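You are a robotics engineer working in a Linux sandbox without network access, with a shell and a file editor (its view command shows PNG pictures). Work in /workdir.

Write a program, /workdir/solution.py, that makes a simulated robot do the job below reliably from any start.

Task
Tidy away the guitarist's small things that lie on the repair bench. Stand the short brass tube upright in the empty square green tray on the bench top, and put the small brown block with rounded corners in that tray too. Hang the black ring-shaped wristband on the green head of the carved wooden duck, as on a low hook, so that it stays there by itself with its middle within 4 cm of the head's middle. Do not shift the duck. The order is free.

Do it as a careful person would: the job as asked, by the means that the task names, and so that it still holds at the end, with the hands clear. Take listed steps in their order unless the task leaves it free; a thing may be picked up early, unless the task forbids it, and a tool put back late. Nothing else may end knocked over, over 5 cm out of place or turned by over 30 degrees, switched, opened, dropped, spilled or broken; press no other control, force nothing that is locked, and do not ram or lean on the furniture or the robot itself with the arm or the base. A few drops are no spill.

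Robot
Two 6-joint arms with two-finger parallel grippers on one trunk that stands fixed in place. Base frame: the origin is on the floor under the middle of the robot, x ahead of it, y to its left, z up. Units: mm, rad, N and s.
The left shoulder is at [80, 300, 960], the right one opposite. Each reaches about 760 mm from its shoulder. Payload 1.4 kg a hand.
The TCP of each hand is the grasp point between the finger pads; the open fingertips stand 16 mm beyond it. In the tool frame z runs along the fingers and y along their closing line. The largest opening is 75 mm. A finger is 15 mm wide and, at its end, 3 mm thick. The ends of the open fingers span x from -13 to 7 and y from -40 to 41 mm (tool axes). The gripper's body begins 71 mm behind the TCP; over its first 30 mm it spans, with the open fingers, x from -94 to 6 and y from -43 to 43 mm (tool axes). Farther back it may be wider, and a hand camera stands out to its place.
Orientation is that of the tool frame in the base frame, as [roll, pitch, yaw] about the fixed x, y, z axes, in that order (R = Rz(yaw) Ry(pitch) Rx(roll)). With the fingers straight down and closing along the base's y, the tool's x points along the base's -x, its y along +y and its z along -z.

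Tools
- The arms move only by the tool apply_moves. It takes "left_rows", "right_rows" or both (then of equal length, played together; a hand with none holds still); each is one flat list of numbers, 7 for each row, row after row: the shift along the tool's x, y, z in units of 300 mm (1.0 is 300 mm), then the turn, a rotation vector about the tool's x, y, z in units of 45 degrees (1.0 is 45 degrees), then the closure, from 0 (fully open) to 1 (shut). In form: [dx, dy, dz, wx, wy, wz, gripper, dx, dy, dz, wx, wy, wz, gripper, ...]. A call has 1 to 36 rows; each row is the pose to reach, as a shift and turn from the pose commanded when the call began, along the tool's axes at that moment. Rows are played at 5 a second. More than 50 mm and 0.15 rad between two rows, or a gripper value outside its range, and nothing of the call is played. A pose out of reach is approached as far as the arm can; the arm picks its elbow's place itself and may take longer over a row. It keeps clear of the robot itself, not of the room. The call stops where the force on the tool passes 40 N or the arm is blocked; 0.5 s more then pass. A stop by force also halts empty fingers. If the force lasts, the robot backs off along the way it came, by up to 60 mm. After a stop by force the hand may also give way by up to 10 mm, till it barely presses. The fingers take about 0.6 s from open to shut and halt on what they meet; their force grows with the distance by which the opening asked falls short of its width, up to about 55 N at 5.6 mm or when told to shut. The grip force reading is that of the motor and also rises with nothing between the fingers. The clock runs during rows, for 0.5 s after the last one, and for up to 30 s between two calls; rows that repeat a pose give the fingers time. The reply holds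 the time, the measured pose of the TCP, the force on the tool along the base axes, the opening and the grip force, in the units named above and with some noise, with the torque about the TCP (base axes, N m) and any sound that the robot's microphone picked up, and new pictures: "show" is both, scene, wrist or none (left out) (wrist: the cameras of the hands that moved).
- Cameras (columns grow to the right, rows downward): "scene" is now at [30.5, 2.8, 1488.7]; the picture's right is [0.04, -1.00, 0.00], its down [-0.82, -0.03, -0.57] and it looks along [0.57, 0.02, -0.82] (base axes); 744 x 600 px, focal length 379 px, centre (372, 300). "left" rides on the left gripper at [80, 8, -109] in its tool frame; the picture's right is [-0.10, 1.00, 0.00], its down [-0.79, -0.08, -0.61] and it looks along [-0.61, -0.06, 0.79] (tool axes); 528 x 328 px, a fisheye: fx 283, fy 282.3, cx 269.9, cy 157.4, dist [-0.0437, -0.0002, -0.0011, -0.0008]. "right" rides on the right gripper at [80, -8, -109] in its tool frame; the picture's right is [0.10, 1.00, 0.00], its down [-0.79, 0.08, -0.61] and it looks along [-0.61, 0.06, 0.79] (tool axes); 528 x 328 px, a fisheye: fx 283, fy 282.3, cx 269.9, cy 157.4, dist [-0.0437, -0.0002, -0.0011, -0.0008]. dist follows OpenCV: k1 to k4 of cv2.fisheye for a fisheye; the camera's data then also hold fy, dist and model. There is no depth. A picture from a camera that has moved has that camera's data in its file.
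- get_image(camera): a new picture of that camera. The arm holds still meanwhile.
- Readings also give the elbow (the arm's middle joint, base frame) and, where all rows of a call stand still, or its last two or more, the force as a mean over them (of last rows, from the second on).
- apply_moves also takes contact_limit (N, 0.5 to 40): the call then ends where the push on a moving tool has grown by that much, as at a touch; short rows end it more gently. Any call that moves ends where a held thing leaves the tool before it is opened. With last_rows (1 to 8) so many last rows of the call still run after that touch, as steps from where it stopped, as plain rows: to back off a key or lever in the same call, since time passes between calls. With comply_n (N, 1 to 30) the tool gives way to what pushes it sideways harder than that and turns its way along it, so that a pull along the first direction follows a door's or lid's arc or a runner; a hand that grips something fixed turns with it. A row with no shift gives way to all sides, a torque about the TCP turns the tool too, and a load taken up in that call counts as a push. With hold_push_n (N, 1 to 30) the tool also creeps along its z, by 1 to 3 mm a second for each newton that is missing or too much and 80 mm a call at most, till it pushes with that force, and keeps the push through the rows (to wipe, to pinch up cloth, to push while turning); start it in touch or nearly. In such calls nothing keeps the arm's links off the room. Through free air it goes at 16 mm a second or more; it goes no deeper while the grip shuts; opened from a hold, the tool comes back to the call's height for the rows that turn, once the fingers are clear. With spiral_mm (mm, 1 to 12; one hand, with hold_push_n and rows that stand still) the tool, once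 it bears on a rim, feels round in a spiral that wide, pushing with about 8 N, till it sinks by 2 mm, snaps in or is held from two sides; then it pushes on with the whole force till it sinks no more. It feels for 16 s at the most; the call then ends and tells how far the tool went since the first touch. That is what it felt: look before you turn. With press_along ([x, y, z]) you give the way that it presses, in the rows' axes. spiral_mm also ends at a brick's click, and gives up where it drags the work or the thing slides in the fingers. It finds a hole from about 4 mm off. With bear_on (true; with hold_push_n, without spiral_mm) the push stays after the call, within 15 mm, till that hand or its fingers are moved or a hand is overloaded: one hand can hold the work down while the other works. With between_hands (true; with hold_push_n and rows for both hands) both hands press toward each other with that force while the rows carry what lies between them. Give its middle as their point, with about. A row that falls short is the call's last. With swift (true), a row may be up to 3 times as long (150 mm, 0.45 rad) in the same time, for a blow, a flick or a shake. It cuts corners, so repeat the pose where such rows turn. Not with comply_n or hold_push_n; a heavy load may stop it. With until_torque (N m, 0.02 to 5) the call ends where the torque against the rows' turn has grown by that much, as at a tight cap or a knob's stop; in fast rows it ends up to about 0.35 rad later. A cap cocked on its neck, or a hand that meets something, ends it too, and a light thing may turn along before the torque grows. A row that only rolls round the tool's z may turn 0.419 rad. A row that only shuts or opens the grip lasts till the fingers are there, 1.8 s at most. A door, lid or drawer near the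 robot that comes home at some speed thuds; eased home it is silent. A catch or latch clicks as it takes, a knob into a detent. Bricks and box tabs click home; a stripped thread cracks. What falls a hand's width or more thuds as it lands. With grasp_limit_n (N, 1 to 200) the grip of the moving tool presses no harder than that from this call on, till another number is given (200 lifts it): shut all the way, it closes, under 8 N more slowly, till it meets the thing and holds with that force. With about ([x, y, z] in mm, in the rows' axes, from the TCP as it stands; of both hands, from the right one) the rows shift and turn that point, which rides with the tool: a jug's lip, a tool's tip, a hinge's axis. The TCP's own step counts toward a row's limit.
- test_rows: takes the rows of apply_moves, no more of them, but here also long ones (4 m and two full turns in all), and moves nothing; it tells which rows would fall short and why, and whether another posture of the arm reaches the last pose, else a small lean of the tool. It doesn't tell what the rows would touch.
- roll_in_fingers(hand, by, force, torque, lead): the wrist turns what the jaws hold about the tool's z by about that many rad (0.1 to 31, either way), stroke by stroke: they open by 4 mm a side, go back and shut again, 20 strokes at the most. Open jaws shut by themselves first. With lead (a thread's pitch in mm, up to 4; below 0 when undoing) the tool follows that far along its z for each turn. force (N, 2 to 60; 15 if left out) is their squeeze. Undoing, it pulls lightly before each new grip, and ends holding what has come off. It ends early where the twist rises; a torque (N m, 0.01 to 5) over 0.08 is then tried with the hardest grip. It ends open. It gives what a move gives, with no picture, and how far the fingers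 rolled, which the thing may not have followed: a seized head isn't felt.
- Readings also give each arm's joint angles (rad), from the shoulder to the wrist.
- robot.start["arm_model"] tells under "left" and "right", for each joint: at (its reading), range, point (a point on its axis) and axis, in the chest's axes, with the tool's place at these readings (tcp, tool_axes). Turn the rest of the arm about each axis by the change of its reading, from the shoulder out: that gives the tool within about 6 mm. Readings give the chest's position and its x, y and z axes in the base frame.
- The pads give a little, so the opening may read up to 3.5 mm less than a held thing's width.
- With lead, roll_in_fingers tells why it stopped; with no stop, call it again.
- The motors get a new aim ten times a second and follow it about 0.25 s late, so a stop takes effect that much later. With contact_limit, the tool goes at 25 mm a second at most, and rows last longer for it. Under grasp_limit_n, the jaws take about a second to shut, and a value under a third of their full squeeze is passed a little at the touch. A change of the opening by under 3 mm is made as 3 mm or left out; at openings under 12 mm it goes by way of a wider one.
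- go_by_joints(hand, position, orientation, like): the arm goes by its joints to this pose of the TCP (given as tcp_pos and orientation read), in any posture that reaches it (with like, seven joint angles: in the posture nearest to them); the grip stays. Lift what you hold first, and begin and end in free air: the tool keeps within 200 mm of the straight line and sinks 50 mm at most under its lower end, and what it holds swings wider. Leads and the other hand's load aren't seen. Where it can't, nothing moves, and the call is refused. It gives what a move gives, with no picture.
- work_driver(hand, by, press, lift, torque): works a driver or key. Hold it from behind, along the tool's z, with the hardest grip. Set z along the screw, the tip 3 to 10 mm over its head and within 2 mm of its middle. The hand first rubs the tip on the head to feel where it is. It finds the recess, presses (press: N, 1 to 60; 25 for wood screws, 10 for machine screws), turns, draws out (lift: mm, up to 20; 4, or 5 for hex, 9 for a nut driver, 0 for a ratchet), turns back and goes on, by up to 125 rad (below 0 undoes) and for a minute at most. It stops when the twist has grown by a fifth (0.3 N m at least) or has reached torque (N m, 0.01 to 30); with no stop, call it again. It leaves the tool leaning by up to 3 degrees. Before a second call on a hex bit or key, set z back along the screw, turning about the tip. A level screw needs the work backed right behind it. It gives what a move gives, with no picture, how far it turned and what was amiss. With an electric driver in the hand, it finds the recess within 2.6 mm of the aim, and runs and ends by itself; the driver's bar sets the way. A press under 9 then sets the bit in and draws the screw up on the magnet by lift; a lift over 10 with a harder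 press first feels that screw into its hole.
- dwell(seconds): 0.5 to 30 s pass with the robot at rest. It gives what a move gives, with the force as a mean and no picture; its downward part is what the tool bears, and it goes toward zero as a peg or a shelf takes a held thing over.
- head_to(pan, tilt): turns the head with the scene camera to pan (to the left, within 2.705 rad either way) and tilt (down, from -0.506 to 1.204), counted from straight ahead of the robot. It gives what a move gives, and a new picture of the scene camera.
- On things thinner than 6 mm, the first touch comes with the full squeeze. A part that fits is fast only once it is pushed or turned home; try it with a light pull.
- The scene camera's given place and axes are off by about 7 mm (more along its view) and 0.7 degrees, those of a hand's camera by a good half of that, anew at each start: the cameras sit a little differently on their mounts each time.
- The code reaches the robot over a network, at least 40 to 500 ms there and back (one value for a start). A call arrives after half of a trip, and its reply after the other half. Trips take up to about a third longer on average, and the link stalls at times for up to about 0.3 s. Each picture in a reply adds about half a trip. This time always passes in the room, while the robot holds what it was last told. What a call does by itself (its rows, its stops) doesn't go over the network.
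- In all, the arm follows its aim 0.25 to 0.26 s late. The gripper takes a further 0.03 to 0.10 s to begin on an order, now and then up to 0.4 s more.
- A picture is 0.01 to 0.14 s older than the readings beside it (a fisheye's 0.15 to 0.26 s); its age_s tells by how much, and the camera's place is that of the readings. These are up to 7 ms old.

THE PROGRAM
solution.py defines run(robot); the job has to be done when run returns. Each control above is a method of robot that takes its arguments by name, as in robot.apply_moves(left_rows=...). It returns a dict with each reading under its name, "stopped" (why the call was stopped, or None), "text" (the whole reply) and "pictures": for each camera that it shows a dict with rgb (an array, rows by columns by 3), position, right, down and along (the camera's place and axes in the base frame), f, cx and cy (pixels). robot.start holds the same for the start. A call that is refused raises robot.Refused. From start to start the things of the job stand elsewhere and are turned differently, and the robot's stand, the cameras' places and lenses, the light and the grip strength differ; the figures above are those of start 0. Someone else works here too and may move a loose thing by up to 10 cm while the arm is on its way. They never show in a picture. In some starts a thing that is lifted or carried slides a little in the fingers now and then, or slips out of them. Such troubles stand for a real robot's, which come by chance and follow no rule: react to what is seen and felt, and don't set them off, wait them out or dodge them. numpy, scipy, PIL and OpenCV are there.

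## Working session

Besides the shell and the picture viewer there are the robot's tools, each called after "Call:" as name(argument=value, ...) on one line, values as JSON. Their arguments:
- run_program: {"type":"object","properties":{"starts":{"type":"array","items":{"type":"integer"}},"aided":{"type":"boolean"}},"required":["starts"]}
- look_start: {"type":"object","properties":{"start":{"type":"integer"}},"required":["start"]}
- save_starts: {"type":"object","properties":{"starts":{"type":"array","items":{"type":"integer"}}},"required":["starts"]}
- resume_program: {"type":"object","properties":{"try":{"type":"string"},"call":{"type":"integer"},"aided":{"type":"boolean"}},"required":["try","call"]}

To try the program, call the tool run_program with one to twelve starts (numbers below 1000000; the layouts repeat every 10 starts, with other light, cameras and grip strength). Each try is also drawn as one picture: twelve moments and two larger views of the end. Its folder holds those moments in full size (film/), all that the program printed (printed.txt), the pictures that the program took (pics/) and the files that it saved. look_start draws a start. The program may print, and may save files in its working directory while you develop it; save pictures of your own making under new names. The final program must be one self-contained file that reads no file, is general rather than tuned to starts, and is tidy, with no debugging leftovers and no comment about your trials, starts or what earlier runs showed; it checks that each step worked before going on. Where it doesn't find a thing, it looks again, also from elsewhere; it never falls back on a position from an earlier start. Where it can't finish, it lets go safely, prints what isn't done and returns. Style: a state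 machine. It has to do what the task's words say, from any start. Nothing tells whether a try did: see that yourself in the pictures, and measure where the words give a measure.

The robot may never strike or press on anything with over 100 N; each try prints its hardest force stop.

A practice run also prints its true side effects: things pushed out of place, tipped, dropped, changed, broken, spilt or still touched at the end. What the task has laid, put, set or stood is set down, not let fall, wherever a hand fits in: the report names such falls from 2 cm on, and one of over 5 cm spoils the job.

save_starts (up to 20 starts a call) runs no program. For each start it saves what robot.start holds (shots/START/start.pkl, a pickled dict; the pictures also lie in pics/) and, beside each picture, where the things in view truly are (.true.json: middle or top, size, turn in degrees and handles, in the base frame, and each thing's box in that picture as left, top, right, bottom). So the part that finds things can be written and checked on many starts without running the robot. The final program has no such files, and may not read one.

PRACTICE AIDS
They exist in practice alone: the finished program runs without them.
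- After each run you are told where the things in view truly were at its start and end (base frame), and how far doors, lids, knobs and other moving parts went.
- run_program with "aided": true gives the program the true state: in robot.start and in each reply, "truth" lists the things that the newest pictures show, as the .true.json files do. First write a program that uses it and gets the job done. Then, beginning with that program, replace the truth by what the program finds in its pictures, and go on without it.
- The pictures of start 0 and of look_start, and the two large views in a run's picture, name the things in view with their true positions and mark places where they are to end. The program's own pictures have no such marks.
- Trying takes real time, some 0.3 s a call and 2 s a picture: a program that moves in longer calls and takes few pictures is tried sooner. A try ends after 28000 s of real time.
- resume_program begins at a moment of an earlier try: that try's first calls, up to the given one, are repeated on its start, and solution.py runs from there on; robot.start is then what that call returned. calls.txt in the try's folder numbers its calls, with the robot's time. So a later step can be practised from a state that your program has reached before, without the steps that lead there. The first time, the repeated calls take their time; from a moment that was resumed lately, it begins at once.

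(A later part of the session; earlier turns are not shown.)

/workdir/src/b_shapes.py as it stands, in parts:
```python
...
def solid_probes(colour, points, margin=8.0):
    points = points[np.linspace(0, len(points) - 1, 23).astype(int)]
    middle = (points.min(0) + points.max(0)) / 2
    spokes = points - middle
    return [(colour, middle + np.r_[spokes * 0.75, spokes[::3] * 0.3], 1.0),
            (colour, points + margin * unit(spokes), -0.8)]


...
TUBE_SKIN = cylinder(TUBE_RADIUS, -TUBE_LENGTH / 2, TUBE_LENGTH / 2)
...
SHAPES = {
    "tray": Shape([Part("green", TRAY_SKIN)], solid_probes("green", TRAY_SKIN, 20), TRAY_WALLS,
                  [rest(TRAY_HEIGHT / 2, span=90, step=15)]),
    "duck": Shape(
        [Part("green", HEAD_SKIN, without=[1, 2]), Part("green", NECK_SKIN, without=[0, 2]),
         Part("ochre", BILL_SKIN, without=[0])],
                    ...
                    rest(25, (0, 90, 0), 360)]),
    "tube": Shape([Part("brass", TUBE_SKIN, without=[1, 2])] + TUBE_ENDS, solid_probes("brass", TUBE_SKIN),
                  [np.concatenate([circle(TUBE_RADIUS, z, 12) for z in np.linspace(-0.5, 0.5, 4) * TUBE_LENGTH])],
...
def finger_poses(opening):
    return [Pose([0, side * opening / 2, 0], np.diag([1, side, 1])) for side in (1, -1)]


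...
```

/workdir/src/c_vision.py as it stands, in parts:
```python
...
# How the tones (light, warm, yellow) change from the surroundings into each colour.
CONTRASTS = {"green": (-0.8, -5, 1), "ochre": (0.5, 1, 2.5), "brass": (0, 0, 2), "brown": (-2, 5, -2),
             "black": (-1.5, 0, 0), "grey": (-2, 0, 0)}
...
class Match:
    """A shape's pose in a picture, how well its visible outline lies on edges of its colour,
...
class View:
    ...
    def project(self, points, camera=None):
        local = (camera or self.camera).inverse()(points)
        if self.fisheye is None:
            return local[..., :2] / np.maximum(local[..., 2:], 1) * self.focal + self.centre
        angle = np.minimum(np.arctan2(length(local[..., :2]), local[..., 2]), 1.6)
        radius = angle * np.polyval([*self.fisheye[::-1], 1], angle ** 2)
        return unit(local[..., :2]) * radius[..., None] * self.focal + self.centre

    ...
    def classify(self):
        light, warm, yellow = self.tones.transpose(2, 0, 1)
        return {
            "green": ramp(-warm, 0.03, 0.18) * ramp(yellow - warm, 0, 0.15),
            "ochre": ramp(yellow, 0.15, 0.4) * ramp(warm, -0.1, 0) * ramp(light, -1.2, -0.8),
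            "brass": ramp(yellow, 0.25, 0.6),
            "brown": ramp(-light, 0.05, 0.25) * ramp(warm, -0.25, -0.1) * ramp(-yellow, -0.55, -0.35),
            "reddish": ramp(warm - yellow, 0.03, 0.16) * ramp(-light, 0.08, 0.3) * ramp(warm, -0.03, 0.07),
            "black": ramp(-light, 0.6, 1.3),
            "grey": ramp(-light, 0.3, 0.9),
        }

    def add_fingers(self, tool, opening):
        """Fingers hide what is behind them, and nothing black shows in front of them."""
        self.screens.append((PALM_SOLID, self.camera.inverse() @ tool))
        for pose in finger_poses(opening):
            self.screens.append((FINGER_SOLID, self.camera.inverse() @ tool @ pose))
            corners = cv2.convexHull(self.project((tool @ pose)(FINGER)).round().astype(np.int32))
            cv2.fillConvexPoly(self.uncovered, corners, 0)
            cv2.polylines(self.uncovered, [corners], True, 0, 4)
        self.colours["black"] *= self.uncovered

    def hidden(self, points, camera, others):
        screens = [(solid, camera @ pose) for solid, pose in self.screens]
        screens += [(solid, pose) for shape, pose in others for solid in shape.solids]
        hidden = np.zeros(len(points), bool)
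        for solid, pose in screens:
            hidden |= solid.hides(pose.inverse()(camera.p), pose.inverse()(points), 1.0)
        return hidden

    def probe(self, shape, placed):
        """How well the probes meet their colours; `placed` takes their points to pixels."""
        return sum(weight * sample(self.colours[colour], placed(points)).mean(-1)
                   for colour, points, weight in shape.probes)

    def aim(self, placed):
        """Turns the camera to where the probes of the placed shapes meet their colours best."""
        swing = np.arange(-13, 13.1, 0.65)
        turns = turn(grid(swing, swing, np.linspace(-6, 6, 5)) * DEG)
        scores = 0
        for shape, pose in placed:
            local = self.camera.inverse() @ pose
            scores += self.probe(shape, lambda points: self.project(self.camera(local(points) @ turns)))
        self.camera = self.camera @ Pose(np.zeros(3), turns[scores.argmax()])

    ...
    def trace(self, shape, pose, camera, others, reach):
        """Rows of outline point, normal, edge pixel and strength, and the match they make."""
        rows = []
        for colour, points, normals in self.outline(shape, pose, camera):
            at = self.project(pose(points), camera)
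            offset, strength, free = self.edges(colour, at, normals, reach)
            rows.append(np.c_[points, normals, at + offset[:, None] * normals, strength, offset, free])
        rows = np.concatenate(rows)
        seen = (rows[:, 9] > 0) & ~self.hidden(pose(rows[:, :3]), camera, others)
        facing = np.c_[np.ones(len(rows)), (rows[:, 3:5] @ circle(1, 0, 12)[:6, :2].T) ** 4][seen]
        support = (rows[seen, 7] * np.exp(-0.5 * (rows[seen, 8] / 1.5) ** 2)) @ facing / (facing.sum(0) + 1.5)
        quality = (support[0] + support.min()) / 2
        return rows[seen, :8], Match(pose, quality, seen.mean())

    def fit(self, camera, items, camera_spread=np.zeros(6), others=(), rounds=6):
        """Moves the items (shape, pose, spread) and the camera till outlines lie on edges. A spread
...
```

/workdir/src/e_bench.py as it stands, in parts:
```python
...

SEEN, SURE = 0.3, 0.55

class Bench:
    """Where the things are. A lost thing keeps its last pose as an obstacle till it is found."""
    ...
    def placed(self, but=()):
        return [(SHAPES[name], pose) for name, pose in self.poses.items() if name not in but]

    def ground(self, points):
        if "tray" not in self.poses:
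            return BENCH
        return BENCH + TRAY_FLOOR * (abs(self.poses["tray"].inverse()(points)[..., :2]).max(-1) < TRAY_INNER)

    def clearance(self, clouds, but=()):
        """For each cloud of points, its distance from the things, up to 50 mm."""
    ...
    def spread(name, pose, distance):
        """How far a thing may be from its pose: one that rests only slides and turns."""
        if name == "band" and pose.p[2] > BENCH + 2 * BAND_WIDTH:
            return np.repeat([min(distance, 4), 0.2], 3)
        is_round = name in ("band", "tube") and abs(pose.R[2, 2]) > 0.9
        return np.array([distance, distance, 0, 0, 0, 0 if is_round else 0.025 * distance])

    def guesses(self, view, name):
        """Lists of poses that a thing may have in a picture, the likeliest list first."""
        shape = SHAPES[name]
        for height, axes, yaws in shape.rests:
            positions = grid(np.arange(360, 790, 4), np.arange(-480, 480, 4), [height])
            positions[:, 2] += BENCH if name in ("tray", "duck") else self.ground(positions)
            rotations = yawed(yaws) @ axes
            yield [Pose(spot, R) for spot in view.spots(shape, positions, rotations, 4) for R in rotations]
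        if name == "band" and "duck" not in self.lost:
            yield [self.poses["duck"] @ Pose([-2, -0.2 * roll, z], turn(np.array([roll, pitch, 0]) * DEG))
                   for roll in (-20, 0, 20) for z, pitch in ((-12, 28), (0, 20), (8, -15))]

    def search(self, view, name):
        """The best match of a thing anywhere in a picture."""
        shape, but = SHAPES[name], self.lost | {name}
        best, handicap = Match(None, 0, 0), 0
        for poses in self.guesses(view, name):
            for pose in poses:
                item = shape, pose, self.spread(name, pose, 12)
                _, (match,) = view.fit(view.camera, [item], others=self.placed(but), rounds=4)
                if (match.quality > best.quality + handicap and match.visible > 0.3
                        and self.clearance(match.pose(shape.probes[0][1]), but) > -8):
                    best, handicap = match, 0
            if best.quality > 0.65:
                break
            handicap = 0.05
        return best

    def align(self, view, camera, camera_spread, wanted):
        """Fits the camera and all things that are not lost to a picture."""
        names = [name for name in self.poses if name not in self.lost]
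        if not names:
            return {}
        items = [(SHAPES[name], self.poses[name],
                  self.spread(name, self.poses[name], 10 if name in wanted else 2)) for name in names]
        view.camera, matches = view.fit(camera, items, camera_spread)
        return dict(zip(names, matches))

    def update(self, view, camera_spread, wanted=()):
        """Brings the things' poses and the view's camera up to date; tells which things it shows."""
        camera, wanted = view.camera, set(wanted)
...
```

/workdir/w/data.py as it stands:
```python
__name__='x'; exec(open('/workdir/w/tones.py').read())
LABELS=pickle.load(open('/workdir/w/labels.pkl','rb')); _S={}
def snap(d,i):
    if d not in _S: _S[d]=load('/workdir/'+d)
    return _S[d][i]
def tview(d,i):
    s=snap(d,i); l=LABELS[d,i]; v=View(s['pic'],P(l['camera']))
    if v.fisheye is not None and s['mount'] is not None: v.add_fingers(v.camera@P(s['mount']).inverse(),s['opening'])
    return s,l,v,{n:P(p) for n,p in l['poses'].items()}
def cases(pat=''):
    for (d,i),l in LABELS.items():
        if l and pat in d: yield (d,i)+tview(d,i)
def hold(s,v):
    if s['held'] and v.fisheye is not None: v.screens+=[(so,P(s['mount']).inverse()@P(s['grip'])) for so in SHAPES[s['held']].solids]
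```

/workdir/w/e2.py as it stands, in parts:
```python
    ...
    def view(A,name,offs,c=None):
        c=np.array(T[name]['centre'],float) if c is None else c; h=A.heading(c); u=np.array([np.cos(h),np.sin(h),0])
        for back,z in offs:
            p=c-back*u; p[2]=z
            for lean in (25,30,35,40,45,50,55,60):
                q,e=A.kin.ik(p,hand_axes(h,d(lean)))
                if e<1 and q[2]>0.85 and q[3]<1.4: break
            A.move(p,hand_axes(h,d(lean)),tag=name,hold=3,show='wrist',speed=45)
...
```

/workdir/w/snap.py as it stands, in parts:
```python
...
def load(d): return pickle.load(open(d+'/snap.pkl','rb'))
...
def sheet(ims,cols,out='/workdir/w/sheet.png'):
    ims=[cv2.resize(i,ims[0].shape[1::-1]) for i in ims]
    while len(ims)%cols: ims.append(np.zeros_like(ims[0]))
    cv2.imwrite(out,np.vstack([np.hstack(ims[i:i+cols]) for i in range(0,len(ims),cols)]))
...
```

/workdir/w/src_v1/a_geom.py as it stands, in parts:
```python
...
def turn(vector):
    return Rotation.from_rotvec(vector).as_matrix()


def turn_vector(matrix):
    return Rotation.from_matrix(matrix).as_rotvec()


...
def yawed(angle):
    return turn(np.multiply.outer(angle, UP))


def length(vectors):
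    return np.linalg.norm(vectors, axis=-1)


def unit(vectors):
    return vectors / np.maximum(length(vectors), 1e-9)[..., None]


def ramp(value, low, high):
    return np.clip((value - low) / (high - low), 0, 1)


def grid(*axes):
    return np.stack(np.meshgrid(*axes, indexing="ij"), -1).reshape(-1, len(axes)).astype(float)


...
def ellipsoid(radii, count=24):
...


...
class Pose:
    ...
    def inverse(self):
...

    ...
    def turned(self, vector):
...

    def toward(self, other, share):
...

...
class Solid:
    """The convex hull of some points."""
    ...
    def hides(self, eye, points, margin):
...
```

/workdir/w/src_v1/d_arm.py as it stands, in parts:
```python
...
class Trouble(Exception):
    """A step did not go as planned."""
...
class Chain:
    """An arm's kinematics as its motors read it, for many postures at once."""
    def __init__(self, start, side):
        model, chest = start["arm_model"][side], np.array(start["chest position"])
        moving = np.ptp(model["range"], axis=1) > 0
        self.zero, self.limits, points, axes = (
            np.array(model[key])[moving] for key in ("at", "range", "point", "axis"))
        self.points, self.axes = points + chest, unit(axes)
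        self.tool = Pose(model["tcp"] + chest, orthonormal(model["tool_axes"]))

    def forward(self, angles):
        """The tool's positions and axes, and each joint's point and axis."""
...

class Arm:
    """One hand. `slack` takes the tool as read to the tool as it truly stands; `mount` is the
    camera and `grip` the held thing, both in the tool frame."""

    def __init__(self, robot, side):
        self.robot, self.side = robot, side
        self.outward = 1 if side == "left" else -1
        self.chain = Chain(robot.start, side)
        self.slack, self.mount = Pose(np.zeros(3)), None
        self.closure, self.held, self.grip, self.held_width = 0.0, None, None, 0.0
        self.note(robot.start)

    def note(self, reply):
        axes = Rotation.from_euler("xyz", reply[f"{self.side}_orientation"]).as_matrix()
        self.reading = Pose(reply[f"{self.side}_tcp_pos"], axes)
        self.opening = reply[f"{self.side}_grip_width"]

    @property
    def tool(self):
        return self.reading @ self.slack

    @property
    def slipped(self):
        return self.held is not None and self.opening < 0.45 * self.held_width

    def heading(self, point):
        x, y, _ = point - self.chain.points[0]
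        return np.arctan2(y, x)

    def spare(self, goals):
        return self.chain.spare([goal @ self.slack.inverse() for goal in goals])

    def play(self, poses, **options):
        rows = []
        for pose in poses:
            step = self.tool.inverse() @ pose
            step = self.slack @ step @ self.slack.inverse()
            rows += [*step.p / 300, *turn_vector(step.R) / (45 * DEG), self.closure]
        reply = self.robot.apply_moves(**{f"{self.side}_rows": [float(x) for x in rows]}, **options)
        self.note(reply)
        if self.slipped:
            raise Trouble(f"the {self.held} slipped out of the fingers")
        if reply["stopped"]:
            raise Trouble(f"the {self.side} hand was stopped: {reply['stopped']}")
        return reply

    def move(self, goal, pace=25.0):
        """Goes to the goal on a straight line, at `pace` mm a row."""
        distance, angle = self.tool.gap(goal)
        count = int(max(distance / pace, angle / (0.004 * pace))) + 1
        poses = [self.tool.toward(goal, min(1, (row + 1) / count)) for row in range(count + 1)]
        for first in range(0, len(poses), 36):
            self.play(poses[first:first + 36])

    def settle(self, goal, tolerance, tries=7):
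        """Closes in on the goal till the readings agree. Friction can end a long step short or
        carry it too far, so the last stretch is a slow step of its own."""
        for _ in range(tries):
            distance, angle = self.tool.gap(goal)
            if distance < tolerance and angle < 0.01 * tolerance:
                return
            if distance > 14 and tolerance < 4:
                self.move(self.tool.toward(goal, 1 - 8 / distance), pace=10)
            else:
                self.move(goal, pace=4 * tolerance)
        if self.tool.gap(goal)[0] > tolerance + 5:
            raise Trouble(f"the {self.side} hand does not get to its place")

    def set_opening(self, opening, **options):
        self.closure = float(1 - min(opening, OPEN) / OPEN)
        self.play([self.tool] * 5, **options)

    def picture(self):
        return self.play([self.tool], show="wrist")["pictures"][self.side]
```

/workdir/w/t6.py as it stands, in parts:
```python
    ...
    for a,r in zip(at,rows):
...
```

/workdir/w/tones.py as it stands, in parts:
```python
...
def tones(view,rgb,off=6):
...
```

```bash
cd /workdir && python3 - <<'EOF'
__name__='x'; exec(open('/workdir/w/snap.py').read())
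st=pickle.load(open('shots/0/start.pkl','rb'))
for side in ('left',):
    c=Chain(st,side); print(c.points,c.axes,c.tool.inverse()(c.points),sep='\n'); print(st['left_joint angles'],st['left_elbow'])
print([k for k in st])
EOF
python3 - <<'EOF'
import cv2,numpy as np,glob
fs=sorted(glob.glob('/workdir/runs/012_start23/film/*.png')); print(cv2.imread(fs[0]).shape)
ims=[cv2.imread(fs[i]) for i in (2,4,8,9,10)]+[cv2.imread('/workdir/runs/012_start26/film/'+sorted(__import__('os').listdir('/workdir/runs/012_start26/film'))[-1])]
ims=[cv2.resize(i,(460,370)) for i in ims]
cv2.imwrite('/workdir/w/sheet.png',np.vstack([np.hstack(ims[:3]),np.hstack(ims[3:])]))
EOF
```

```text
[[  60.2  299.9  918.9]
 [  80.2  299.8  959.8]
 [ 198.4  299.2 1195.9]
 [ 440.8  298.1 1126.3]
 [ 480.6  297.9 1052.5]
 [ 441.3  298.3 1017. ]]
[[ 0.  0. -1.]
 [ 0.  1.  0.]
 [ 0.  1.  0.]
 [ 0.  1.  0.]
 [ 1. -0.  0.]
 [-0. -0.  1.]]
[[ 337.5   -1.9  -34.5]
 [ 317.3   -1.6  -75.3]
 [ 198.1    0.  -310.9]
 [ -44.     0.4 -240.3]
 [ -83.5    0.1 -166.4]
 [ -44.    -0.  -131. ]]
[0.005, 0.464, 0.0, 1.627, 1.047, 1.576, -0.003] [198.1, 298.9, 1196.0]
['stopped', 'text', 'time_s', 'left_tcp_pos', 'left_orientation', 'left_ft_force', 'left_torque', 'left_grip_width', 'left_finger_force', 'left_joint angles', 'left_elbow', 'right_tcp_pos', 'right_orientation', 'right_ft_force', 'right_torque', 'right_grip_width', 'right_finger_force', 'right_joint angles', 'right_elbow', 'chest position', 'chest axes', 'head pan, tilt', 'pictures', 'arm_model']
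(400, 640, 3)
```

View /workdir/w/sheet.png

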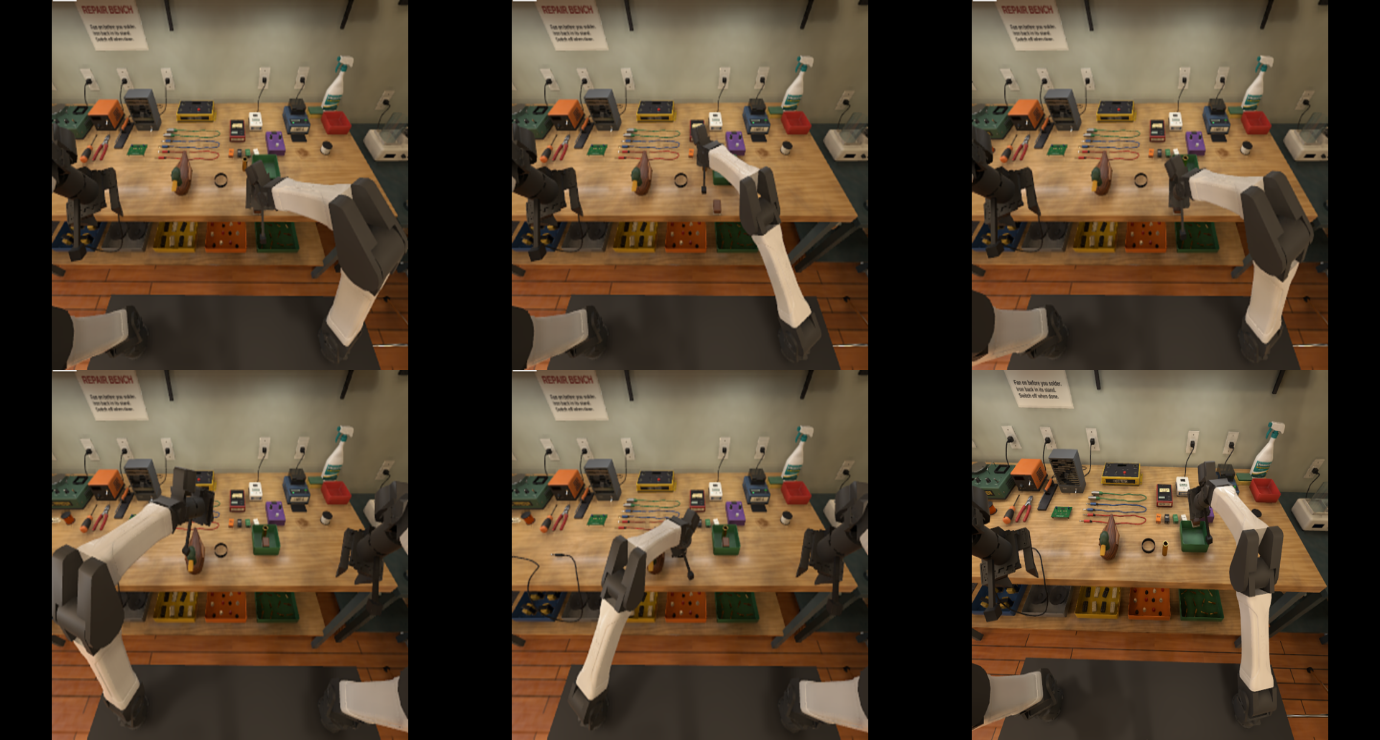

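```bash
cd /workdir && python3 - <<'EOF'
s=open('src/c_vision.py').read()
# tolerance of a match in mm as well as pixels
s=s.replace("np.exp(-0.5 * (rows[seen, 8] / 1.5) ** 2)) @ facing","np.exp(-0.5 * (rows[seen, 8] / blur) ** 2)) @ facing")
s=s.replace("        facing = np.c_[","        blur = max(1.5, self.focal[0] / length(pose.p - camera.p))\n        facing = np.c_[")
s=s.replace('"green": (-0.8, -5, 1)','"green": (-1.2, -5, 1)')
s=s.replace("self.camera @ Pose(np.zeros(3), turns[scores.argmax()])","self.camera @ ORIGIN.turned(swings[scores.argmax()])")
s=s.replace('''        turns = turn(grid(swing, swing, np.linspace(-6, 6, 5)) * DEG)
        scores = 0
''','''        swings = grid(swing, swing, np.linspace(-6, 6, 5)) * DEG
        turns, scores = turn(swings), 0
''')
open('src/c_vision.py','w').write(s)

s=open('src/d_arm.py').read()
s=s.replace('''        moving = np.ptp(model["range"], axis=1) > 0
        self.zero, self.limits, points, axes = (
            np.array(model[key])[moving] for''','''        self.moving = np.ptp(model["range"], axis=1) > 0
        self.zero, self.limits, points, axes = (
            np.array(model[key])[self.moving] for''')
a=s.index('class Arm:')
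s=s[:a]+'''class Arm:
    """One hand. `slack` takes the tool as read to the tool as it truly stands; `mount` is the
    camera and `grip` the held thing, both in the tool frame."""

    def __init__(self, robot, side):
        self.robot, self.side = robot, side
        self.outward = 1 if side == "left" else -1
        self.chain = Chain(robot.start, side)
        self.slack, self.mount, self.sighted = ORIGIN, None, ORIGIN
        self.closure, self.held, self.grip, self.held_width = 0.0, None, None, 0.0
        self.note(robot.start)

    def note(self, reply):
        axes = Rotation.from_euler("xyz", reply[f"{self.side}_orientation"]).as_matrix()
        self.reading = Pose(reply[f"{self.side}_tcp_pos"], axes)
        self.opening = reply[f"{self.side}_grip_width"]
        self.angles = np.array(reply[f"{self.side}_joint angles"])[self.chain.moving]

    @property
    def tool(self):
        return self.reading @ self.slack

    @property
    def slipped(self):
        return self.held is not None and self.opening < 0.45 * self.held_width

    def heading(self, point):
        x, y, _ = point - self.chain.points[0]
        return np.arctan2(y, x)

    def spare(self, goals):
        return self.chain.spare([goal @ self.slack.inverse() for goal in goals])

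    def bulk(self):
        """Solids round the links and the hand, with room to spare."""
        ball = ellipsoid([1, 1, 1], 8)
        shoulder, elbow, wrist, hand = self.chain.forward(self.angles[None])[2][0, 1:5]
        fingers = [pose(FINGER) for pose in finger_poses(OPEN + 20)]
        pieces = ([shoulder + 60 * ball, elbow + 95 * ball], [elbow + 95 * ball, wrist + 55 * ball],
                  [wrist + 55 * ball, hand + 65 * ball, self.tool(PALM)],
                  [self.tool(points) for points in [PALM, 45 * ball] + fingers],
                  [self.tool(25 * ball + [x, 0, -116]) for x in (0, 90)])
        return [Solid(np.concatenate(piece)) for piece in pieces]

    def doubt(self):
        """The spread of the camera's pose, which grows with the way since the last sighting."""
        distance, angle = self.sighted.gap(self.reading)
        way = min(distance + 3 * angle / DEG, 450)
        return np.repeat([1 + 0.015 * way, (0.2 + 0.005 * way) * DEG], 3)

    def sight(self, camera):
        """Takes in where the hand's camera truly is."""
        self.slack, self.sighted = self.reading.inverse() @ camera @ self.mount.inverse(), self.reading

    def play(self, poses, **options):
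        rows = []
        for pose in poses:
            step = self.slack @ self.tool.inverse() @ pose @ self.slack.inverse()
            rows += [*step.p / 300, *turn_vector(step.R) / (45 * DEG), self.closure]
        reply = self.robot.apply_moves(**{f"{self.side}_rows": [float(x) for x in rows]}, **options)
        self.note(reply)
        if self.slipped:
            raise Trouble(f"the {self.held} slipped out of the fingers")
        if reply["stopped"]:
            raise Trouble(f"the {self.side} hand was stopped: {reply['stopped']}")
        return reply

    def move(self, goal, pace=25.0):
        """Goes to the goal on a straight line, at `pace` mm a row."""
        distance, angle = self.tool.gap(goal)
        count = int(max(distance / pace, angle / (0.004 * pace))) + 1
        poses = [self.tool.toward(goal, min(1, (row + 1) / count)) for row in range(count + 1)]
        for first in range(0, len(poses), 36):
            self.play(poses[first:first + 36])

    def settle(self, goal, tolerance, most_lag=45):
        """Closes in on the goal till the readings agree, or the hand lags so far behind that it
        must be touching something. Friction can end a long step short or carry it too far, so
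        the last stretch is a slow step of its own. Tells how far off the hand is."""
        lag = np.zeros(3)
        for _ in range(7):
            distance, angle = self.tool.gap(goal)
            if distance < tolerance and angle < 0.01 * tolerance or length(lag) > most_lag:
                break
            far = distance > 14 and tolerance < 4
            aim = self.tool.toward(goal, 1 - 8 / distance) if far else goal
            self.move(aim, 10 if far else 4 * tolerance)
            lag += aim.p - self.tool.p
        return self.tool.gap(goal)[0]

    def go(self, goal, tolerance):
        if self.settle(goal, tolerance) > tolerance + 5:
            raise Trouble(f"the {self.side} hand does not get to its place")

    def set_opening(self, opening, **options):
        self.closure = float(1 - min(opening, OPEN) / OPEN)
        self.play([self.tool] * 5, **options)

    def pictures(self, show):
        return self.play([self.tool], show=show)["pictures"]
'''
open('src/d_arm.py','w').write(s)

s=open('src/e_bench.py').read()
s=s.replace('SEEN, SURE = 0.3, 0.55','GONE, SEEN, SURE = 0.2, 0.3, 0.5')
a=s.index('    def guesses(')
s=s[:a]+'''    def guesses(self, view, name):
        """Lists of poses that a thing may have in a picture, the likeliest list first. Places
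        that the camera sees at a flat angle are left out."""
        shape = SHAPES[name]
        places = grid(np.arange(360, 790, 4), np.arange(-480, 480, 4), [BENCH])
        places = places[unit(view.camera.p - places)[:, 2] > 0.45]
        places[:, 2] = BENCH if name in ("tray", "duck") else self.ground(places)
        for height, axes, yaws in shape.rests:
            rotations = yawed(yaws) @ axes
            spots = view.spots(shape, places + height * UP, rotations, 4)
            yield [Pose(spot, R) for spot in spots for R in rotations]
        if name == "band" and "duck" not in self.lost:
            yield [self.poses["duck"] @ Pose([-2, -0.2 * roll, z], turn(np.array([roll, pitch, 0]) * DEG))
                   for roll in (-20, 0, 20) for z, pitch in ((-12, 28), (0, 20), (8, -15))]

    def search(self, view, name):
        """The best match of a thing anywhere in a picture."""
        shape, but = SHAPES[name], self.lost | {name}
        best, handicap = Match(None, 0, 0), 0
        for poses in self.guesses(view, name):
            for pose in poses:
                item = shape, pose, self.spread(name, pose, 12)
                _, (match,) = view.fit(view.camera, [item], others=self.placed(but), rounds=4)
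                if (match.quality > best.quality + handicap and match.visible > 0.3
                        and self.clearance(match.pose(shape.probes[0][1]), but) > -8):
                    best, handicap = match, 0
            if best.quality > 0.75:
                break
            handicap = 0.05
        return best

    def check(self, view, camera_spread, distances):
        """Fits the camera and the things to a picture; `distances` tells how far some things may
        be off. Things that are clearly not at their places count as lost. Gives camera and matches."""
        while names := [name for name in self.poses if name not in self.lost]:
            items = [(SHAPES[name], self.poses[name], self.spread(name, self.poses[name], distances.get(name, 2)))
                     for name in names]
            camera, matches = view.fit(view.camera, items, camera_spread)
            gone = {name for name, match in zip(names, matches) if match.visible > 0.5 and match.quality < GONE}
            if not gone:
                return camera, dict(zip(names, matches))
            self.lost |= gone
        return view.camera, {}

    def track(self, view, camera_spread, distances):
        """Brings the view's camera and the things' poses up to date. Gives the matches taken."""
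        view.camera, matches = self.check(view, camera_spread, distances)
        shown = {name: match for name, match in matches.items()
                 if match.visible > 0.2 and match.quality > (SEEN if name in distances else SURE)}
        self.poses.update({name: match.pose for name, match in shown.items()})
        return shown

    def explore(self, view, camera_spread, wanted):
        """Searches the whole picture for those wanted things that tracking is not sure of."""
        distances = dict.fromkeys(wanted, 8)
        _, matches = self.check(view, camera_spread, distances)
        self.track(view, camera_spread, distances)
        for name in [name for name in SHAPES if name in wanted]:
            here = matches.get(name, Match(None, 0, 0))
            if here.quality < SURE + 0.1 or here.visible < 0.3:
                match = self.search(view, name)
                if match.quality > (SURE - 0.05 if name in self.lost else max(SURE, here.quality + 0.1)):
                    self.poses[name] = match.pose
                    self.lost.discard(name)
                elif here.quality < SEEN + 0.05 and here.visible > 0.3:
                    self.lost.add(name)
        return self.track(view, camera_spread, distances)
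'''
open('src/e_bench.py','w').write(s)
EOF
cat > w/ev3.py <<'EOF'
# search: scene + overlook views; true quality, error, best false quality; band hypothesised on bare duck
exec(open('/workdir/w/data.py').read())
from multiprocessing import Pool
def one(key):
    s,l,v,T=tview(*key); out=[]
    if s['held'] or (v.fisheye is not None and v.camera.p[2]<1070): return out
    if v.fisheye is not None and s['mount'] is None: return out
    if v.fisheye is None and key[1]>0 and key[1]%3: return out
    for n,p in T.items():
        b=Bench(); b.poses={m:q for m,q in T.items() if m!=n}; b.lost={m for m in SHAPES if m not in b.poses}
        vis=v.trace(SHAPES[n],p,v.camera,b.placed(),2)[1].visible
        t0=time.process_time(); m=b.search(v,n); t=time.process_time()-t0
        g=b.guesses; b.guesses=lambda v,n:[[x for x in G if length(x.p-p.p)>45] for G in g(v,n)]
        f=b.search(v,n)
        if f.pose is not None and length(f.pose.p-p.p)<30: f.quality=0
        e=99 if m.pose is None else length(m.pose.p-p.p); up=0 if m.pose is None else np.arccos(min(1,m.pose.R[:,2]@p.R[:,2]))/DEG
        out.append((n+('_hung' if n=='band' and p.p[2]>900 else '')+('/scene' if v.fisheye is None else '/wrist'),key,vis,m.quality,e,up,f.quality,t,None if f.pose is None else f.pose.p))
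    return out
sys.modules['x']=sys.modules['__main__']
with Pool(2) as pool: R=sum(pool.map(one,[k for k,l in LABELS.items() if l and (len(sys.argv)<2 or sys.argv[1] in k[0])],1),[])
np.set_printoptions(precision=2)
for tag in sorted({r[0] for r in R}):
    X=np.array([r[2:8] for r in R if r[0]==tag]); Y=X[X[:,0]>.4]
    print(f'{tag:16}{len(Y):4} q',np.percentile(Y[:,1],[0,10,50]),'err',np.percentile(Y[:,2],[50,90,100]).round(1),'up',Y[:,3].max().round(),'false',np.percentile(X[:,4],[50,90,100]),'t',X[:,5].mean().round(1))
for r in R:
    if r[6]>.42: print('FALSE',r[0],r[1][0][-10:],r[1][1],f'{r[6]:.2f}',r[8].round())
    if r[2]>.4 and (r[4]>6 or r[3]<.5 or r[5]>20): print('MISS',r[0],r[1][0][-10:],r[1][1],np.array(r[2:6]))
EOF
time python3 w/ev3.py | tail -70
```

```text
MISS block/scene 011_start0 36 [  0.9    0.52 127.7   90.  ]
FALSE tube/scene 12_start20 0 0.47 [367. -75. 862.]
FALSE block/scene 12_start20 0 0.55 [ 729. -376.  875.]
MISS tube/wrist 12_start20 31 [  0.66   0.15 173.56   0.  ]
MISS tray/wrist 12_start20 31 [ 0.62  0.34 25.7   0.  ]
FALSE tube/scene 12_start21 0 0.46 [358. 201. 862.]
FALSE block/scene 12_start21 0 0.55 [ 718. -330.  875.]
MISS tube/wrist 12_start21 21 [  0.68   0.17 216.04  90.  ]
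MISS tray/wrist 12_start21 21 [ 0.49  0.22 41.61  0.  ]
FALSE tube/scene 12_start21 24 0.44 [357. 201. 862.]
FALSE block/scene 12_start21 24 0.53 [ 716. -322.  875.]
FALSE tube/scene 12_start21 27 0.45 [358. 201. 862.]
FALSE block/scene 12_start21 27 0.54 [ 718. -330.  875.]
FALSE tube/scene 12_start21 30 0.45 [357. 201. 862.]
FALSE block/scene 12_start21 30 0.53 [ 726. -328.  875.]
FALSE tube/scene 12_start22 0 0.43 [357. 178. 862.]
FALSE block/scene 12_start22 0 0.54 [ 728. -326.  875.]
FALSE tube/scene 12_start23 0 0.43 [368. -23. 862.]
FALSE block/scene 12_start23 0 0.54 [ 724. -274.  865.]
FALSE duck/scene 12_start23 0 0.44 [608. -66. 965.]
FALSE tube/scene 12_start23 30 0.44 [375.  79. 862.]
FALSE block/scene 12_start23 30 0.60 [652. 199. 875.]
MISS block/scene 12_start23 30 [  0.64   0.6  373.29  90.  ]
FALSE block/scene 12_start24 0 0.54 [ 719. -325.  875.]
FALSE tube/scene 12_start24 3 0.42 [353. 282. 862.]
FALSE block/scene 12_start24 3 0.54 [ 719. -326.  875.]
FALSE tube/scene 12_start24 9 0.45 [352. 282. 862.]
FALSE block/scene 12_start24 9 0.55 [ 716. -331.  875.]
FALSE tube/scene 12_start24 15 0.45 [372.  20. 862.]
FALSE block/scene 12_start24 15 0.54 [ 716. -331.  875.]
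FALSE tube/scene 12_start24 21 0.43 [375. 223. 862.]
FALSE block/scene 12_start24 21 0.54 [ 719. -325.  875.]
FALSE tube/scene 12_start24 27 0.42 [352. 283. 862.]
FALSE block/scene 12_start24 27 0.54 [ 719. -326.  875.]
FALSE block/scene 12_start25 0 0.54 [ 670. -325.  875.]
FALSE tube/scene 12_start26 0 0.49 [373. -53. 862.]
FALSE block/scene 12_start26 0 0.54 [ 710. -322.  875.]
FALSE block/scene 12_start27 0 0.53 [ 665. -322.  875.]
FALSE block/wrist 12_start27 24 0.49 [ 772. -102.  875.]
FALSE block/scene 12_start27 42 0.53 [ 670. -323.  875.]
FALSE tube/scene 12_start28 0 0.51 [367. -29. 862.]
FALSE block/scene 12_start28 0 0.57 [ 728. -275.  865.]
MISS band/scene 12_start28 0 [1.   0.48 0.67 0.  ]
MISS tube/wrist 12_start28 20 [  0.98   0.12 207.11   0.  ]
FALSE tube/scene 12_start28 21 0.52 [356. 217. 862.]
FALSE block/scene 12_start28 21 0.62 [ 713. -269.  868.]
FALSE tube/scene 12_start28 24 0.49 [356. 217. 862.]
FALSE block/scene 12_start28 24 0.62 [ 724. -278.  865.]
FALSE tube/scene 12_start28 27 0.51 [357. 217. 862.]
FALSE block/scene 12_start28 27 0.61 [ 721. -270.  868.]
FALSE tube/scene 12_start28 30 0.50 [356. 217. 862.]
FALSE block/scene 12_start28 30 0.61 [ 726. -277.  868.]
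FALSE tube/scene 12_start28 33 0.50 [354. 296. 862.]
FALSE block/scene 12_start28 33 0.58 [ 721. -270.  868.]
FALSE tube/scene 12_start28 36 0.51 [357. 216. 862.]
FALSE block/scene 12_start28 36 0.64 [ 722. -272.  868.]
FALSE tube/scene 12_start29 0 0.43 [352. 279. 862.]
FALSE block/scene 12_start29 0 0.53 [ 736. -327.  875.]
FALSE block/scene 12_start29 12 0.49 [ 716. -322.  875.]
FALSE block/scene 12_start29 15 0.50 [ 710. -322.  875.]
FALSE tube/scene 12_start29 18 0.43 [373. 185. 862.]
FALSE block/scene 12_start29 18 0.50 [ 710. -321.  875.]
FALSE block/scene 12_start29 21 0.46 [ 744. -333.  865.]
FALSE block/scene 12_start29 24 0.52 [ 731. -326.  875.]
FALSE tube/scene 12_start29 27 0.42 [373. 185. 862.]
FALSE block/scene 12_start29 27 0.55 [ 731. -326.  875.]
MISS tube/wrist 12_start29 48 [  0.75   0.13 202.95   0.  ]
MISS tray/wrist 12_start29 48 [ 0.67  0.29 27.82  0.  ]
FALSE tube/scene 12_start29 51 0.42 [354. 276. 862.]
FALSE block/scene 12_start29 51 0.48 [ 743. -332.  865.]/workdir/w/ev3.py:16: RuntimeWarning: invalid value encountered in arccos
  e=99 if m.pose is None else length(m.pose.p-p.p); up=0 if m.pose is None else np.arccos(min(1,m.pose.R[:,2]@p.R[:,2]))/DEG

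real	1m59.006s
user	3m45.820s
sys	0m6.801s
```

```bash
cd /workdir && python3 - <<'EOF'
s=open('src/c_vision.py').read()
a=s.index('        light, warm, yellow = self.tones'); b=s.index('    def add_fingers')
s=s[:a]+'''        """Outlines go by loose colours, which hold in shade and gloss; searches go by the strict
        ones, golden and reddish."""
        light, warm, yellow = self.tones.transpose(2, 0, 1)
        brown = ramp(-light, 0.05, 0.25) * ramp(warm, -0.25, -0.1) * ramp(-abs(yellow - 0.05), -0.55, -0.35)
        return {
            "green": ramp(-warm, 0.03, 0.18) * ramp(yellow - warm, 0, 0.15),
            "ochre": ramp(yellow, 0.15, 0.4) * ramp(warm, -0.1, 0) * ramp(light, -1.2, -0.8),
            "brass": ramp(yellow, 0.25, 0.6),
            "golden": ramp(yellow, 0.6, 0.85),
            "brown": brown,
            "reddish": brown * ramp(warm - yellow, 0.03, 0.16) * ramp(warm, -0.05, 0.05),
            "black": ramp(-light, 0.5, 1.2),
            "grey": ramp(-light, 0.3, 0.9),
        }

'''+s[b:]
s=s.replace('''    def aim(self, placed):''','''    def likeness(self, shape, pose, others):
        """The same for one pose, by those probes that nothing hides."""
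        def placed(points):
            seen = ~self.hidden(pose(points), self.camera, others)
            return self.project(pose(points[seen | ~seen.any()]))
        return self.probe(shape, placed)

    def aim(self, placed):''')
open('src/c_vision.py','w').write(s)
s=open('src/b_shapes.py').read()
s=s.replace('solid_probes("brass", TUBE_SKIN)','solid_probes("golden", TUBE_SKIN)')
open('src/b_shapes.py','w').write(s)
s=open('w/ev3.py').read()
s=s.replace("None if f.pose is None else f.pose.p))","None if f.pose is None else f.pose.p,v.likeness(SHAPES[n],p,b.placed()),0 if f.pose is None else v.likeness(SHAPES[n],f.pose,b.placed())))")
s=s.replace("'t',X[:,5].mean().round(1))","'like',np.percentile([r[9] for r in R if r[0]==tag and r[2]>.4],[0,10,50]),'f',np.max([r[10] for r in R if r[0]==tag and r[6]>.35]+[0]).round(2))")
s=s.replace("if r[6]>.42: print('FALSE',r[0],r[1][0][-10:],r[1][1],f'{r[6]:.2f}'","if r[6]>.42: print('FALSE',r[0],r[1][0][-10:],r[1][1],f'{r[6]:.2f} {r[10]:.2f}'")
s=s.replace("v.camera.p[2]<1070): return out","v.camera.p[2]<1070): return out\n    T={n:p for n,p in T.items()}")
s=s.replace("        t0=time","        if unit(v.camera.p-p.p*[1,1,0]-BENCH*UP)[2]<.47: vis=0\n        t0=time").replace("min(1,m.pose.R[:,2]@p.R[:,2])","np.clip(m.pose.R[:,2]@p.R[:,2],-1,1)")
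open('w/ev3.py','w').write(s)
EOF
python3 w/ev3.py | head -40
```

```text
band/scene        23 q [0.53 0.59 0.67] err [0.3 0.5 0.7] up 0.0 false [0.27 0.28 0.32] like [0.79 0.84 0.88] f 0
band_hung/scene   12 q [0.71 0.71 0.72] err [0.6 1.4 1.4] up 2.0 false [0.06 0.22 0.28] like [0.56 0.58 0.59] f 0
band_hung/wrist    6 q [0.62 0.62 0.66] err [0.1 0.9 1.3] up 1.0 false [0.34 0.41 0.41] like [0.72 0.74 0.78] f 0.97
block/scene       35 q [0.48 0.85 0.87] err [ 0.4  0.9 10.3] up 180.0 false [0.53 0.61 0.62] like [0.53 0.64 0.71] f 0.92
block/wrist        2 q [0.87 0.87 0.88] err [0.2 0.3 0.3] up 0.0 false [0.39 0.45 0.49] like [0.61 0.63 0.73] f 0.52
duck/scene        35 q [0.62 0.67 0.71] err [0.6 1.  1.2] up 0.0 false [0.   0.   0.44] like [1.49 1.56 1.58] f 1.04
duck/wrist         6 q [0.67 0.69 0.72] err [0.2 0.3 0.3] up 0.0 false [0.21 0.27 0.28] like [0.85 1.05 1.31] f 0
tray/scene        35 q [0.86 0.89 0.91] err [0.5 0.7 1.5] up 0.0 false [0.   0.   0.32] like [0.74 0.79 0.81] f 0Traceback (most recent call last):
  File "/workdir/w/ev3.py", line 26, in <module>
    print(f'{tag:16}{len(Y):4} q',np.percentile(Y[:,1],[0,10,50]),'err',np.percentile(Y[:,2],[50,90,100]).round(1),'up',Y[:,3].max().round(),'false',np.percentile(X[:,4],[50,90,100]),'like',np.percentile([r[9] for r in R if r[0]==tag and r[2]>.4],[0,10,50]),'f',np.max([r[10] for r in R if r[0]==tag and r[6]>.35]+[0]).round(2))
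                                  ~~~~~~~~~~~~~^^^^^^^^^^^^^^^^^^
    return _quantile_unchecked(
        a, q, axis, out, overwrite_input, method, keepdims, weights)
    return _ureduce(a,
                    func=_quantile_ureduce_func,
    ...<5 lines>...
                    overwrite_input=overwrite_input,
                    method=method)
    r = func(a, **kwargs)
    result = _quantile(arr,
                       quantiles=q,
    ...<2 lines>...
                       out=out,
                       weights=wgt)
    slices_having_nans = np.isnan(arr[-1, ...])
                                  ~~~^^^^^^^^^
IndexError: index -1 is out of bounds for axis 0 with size 0
```

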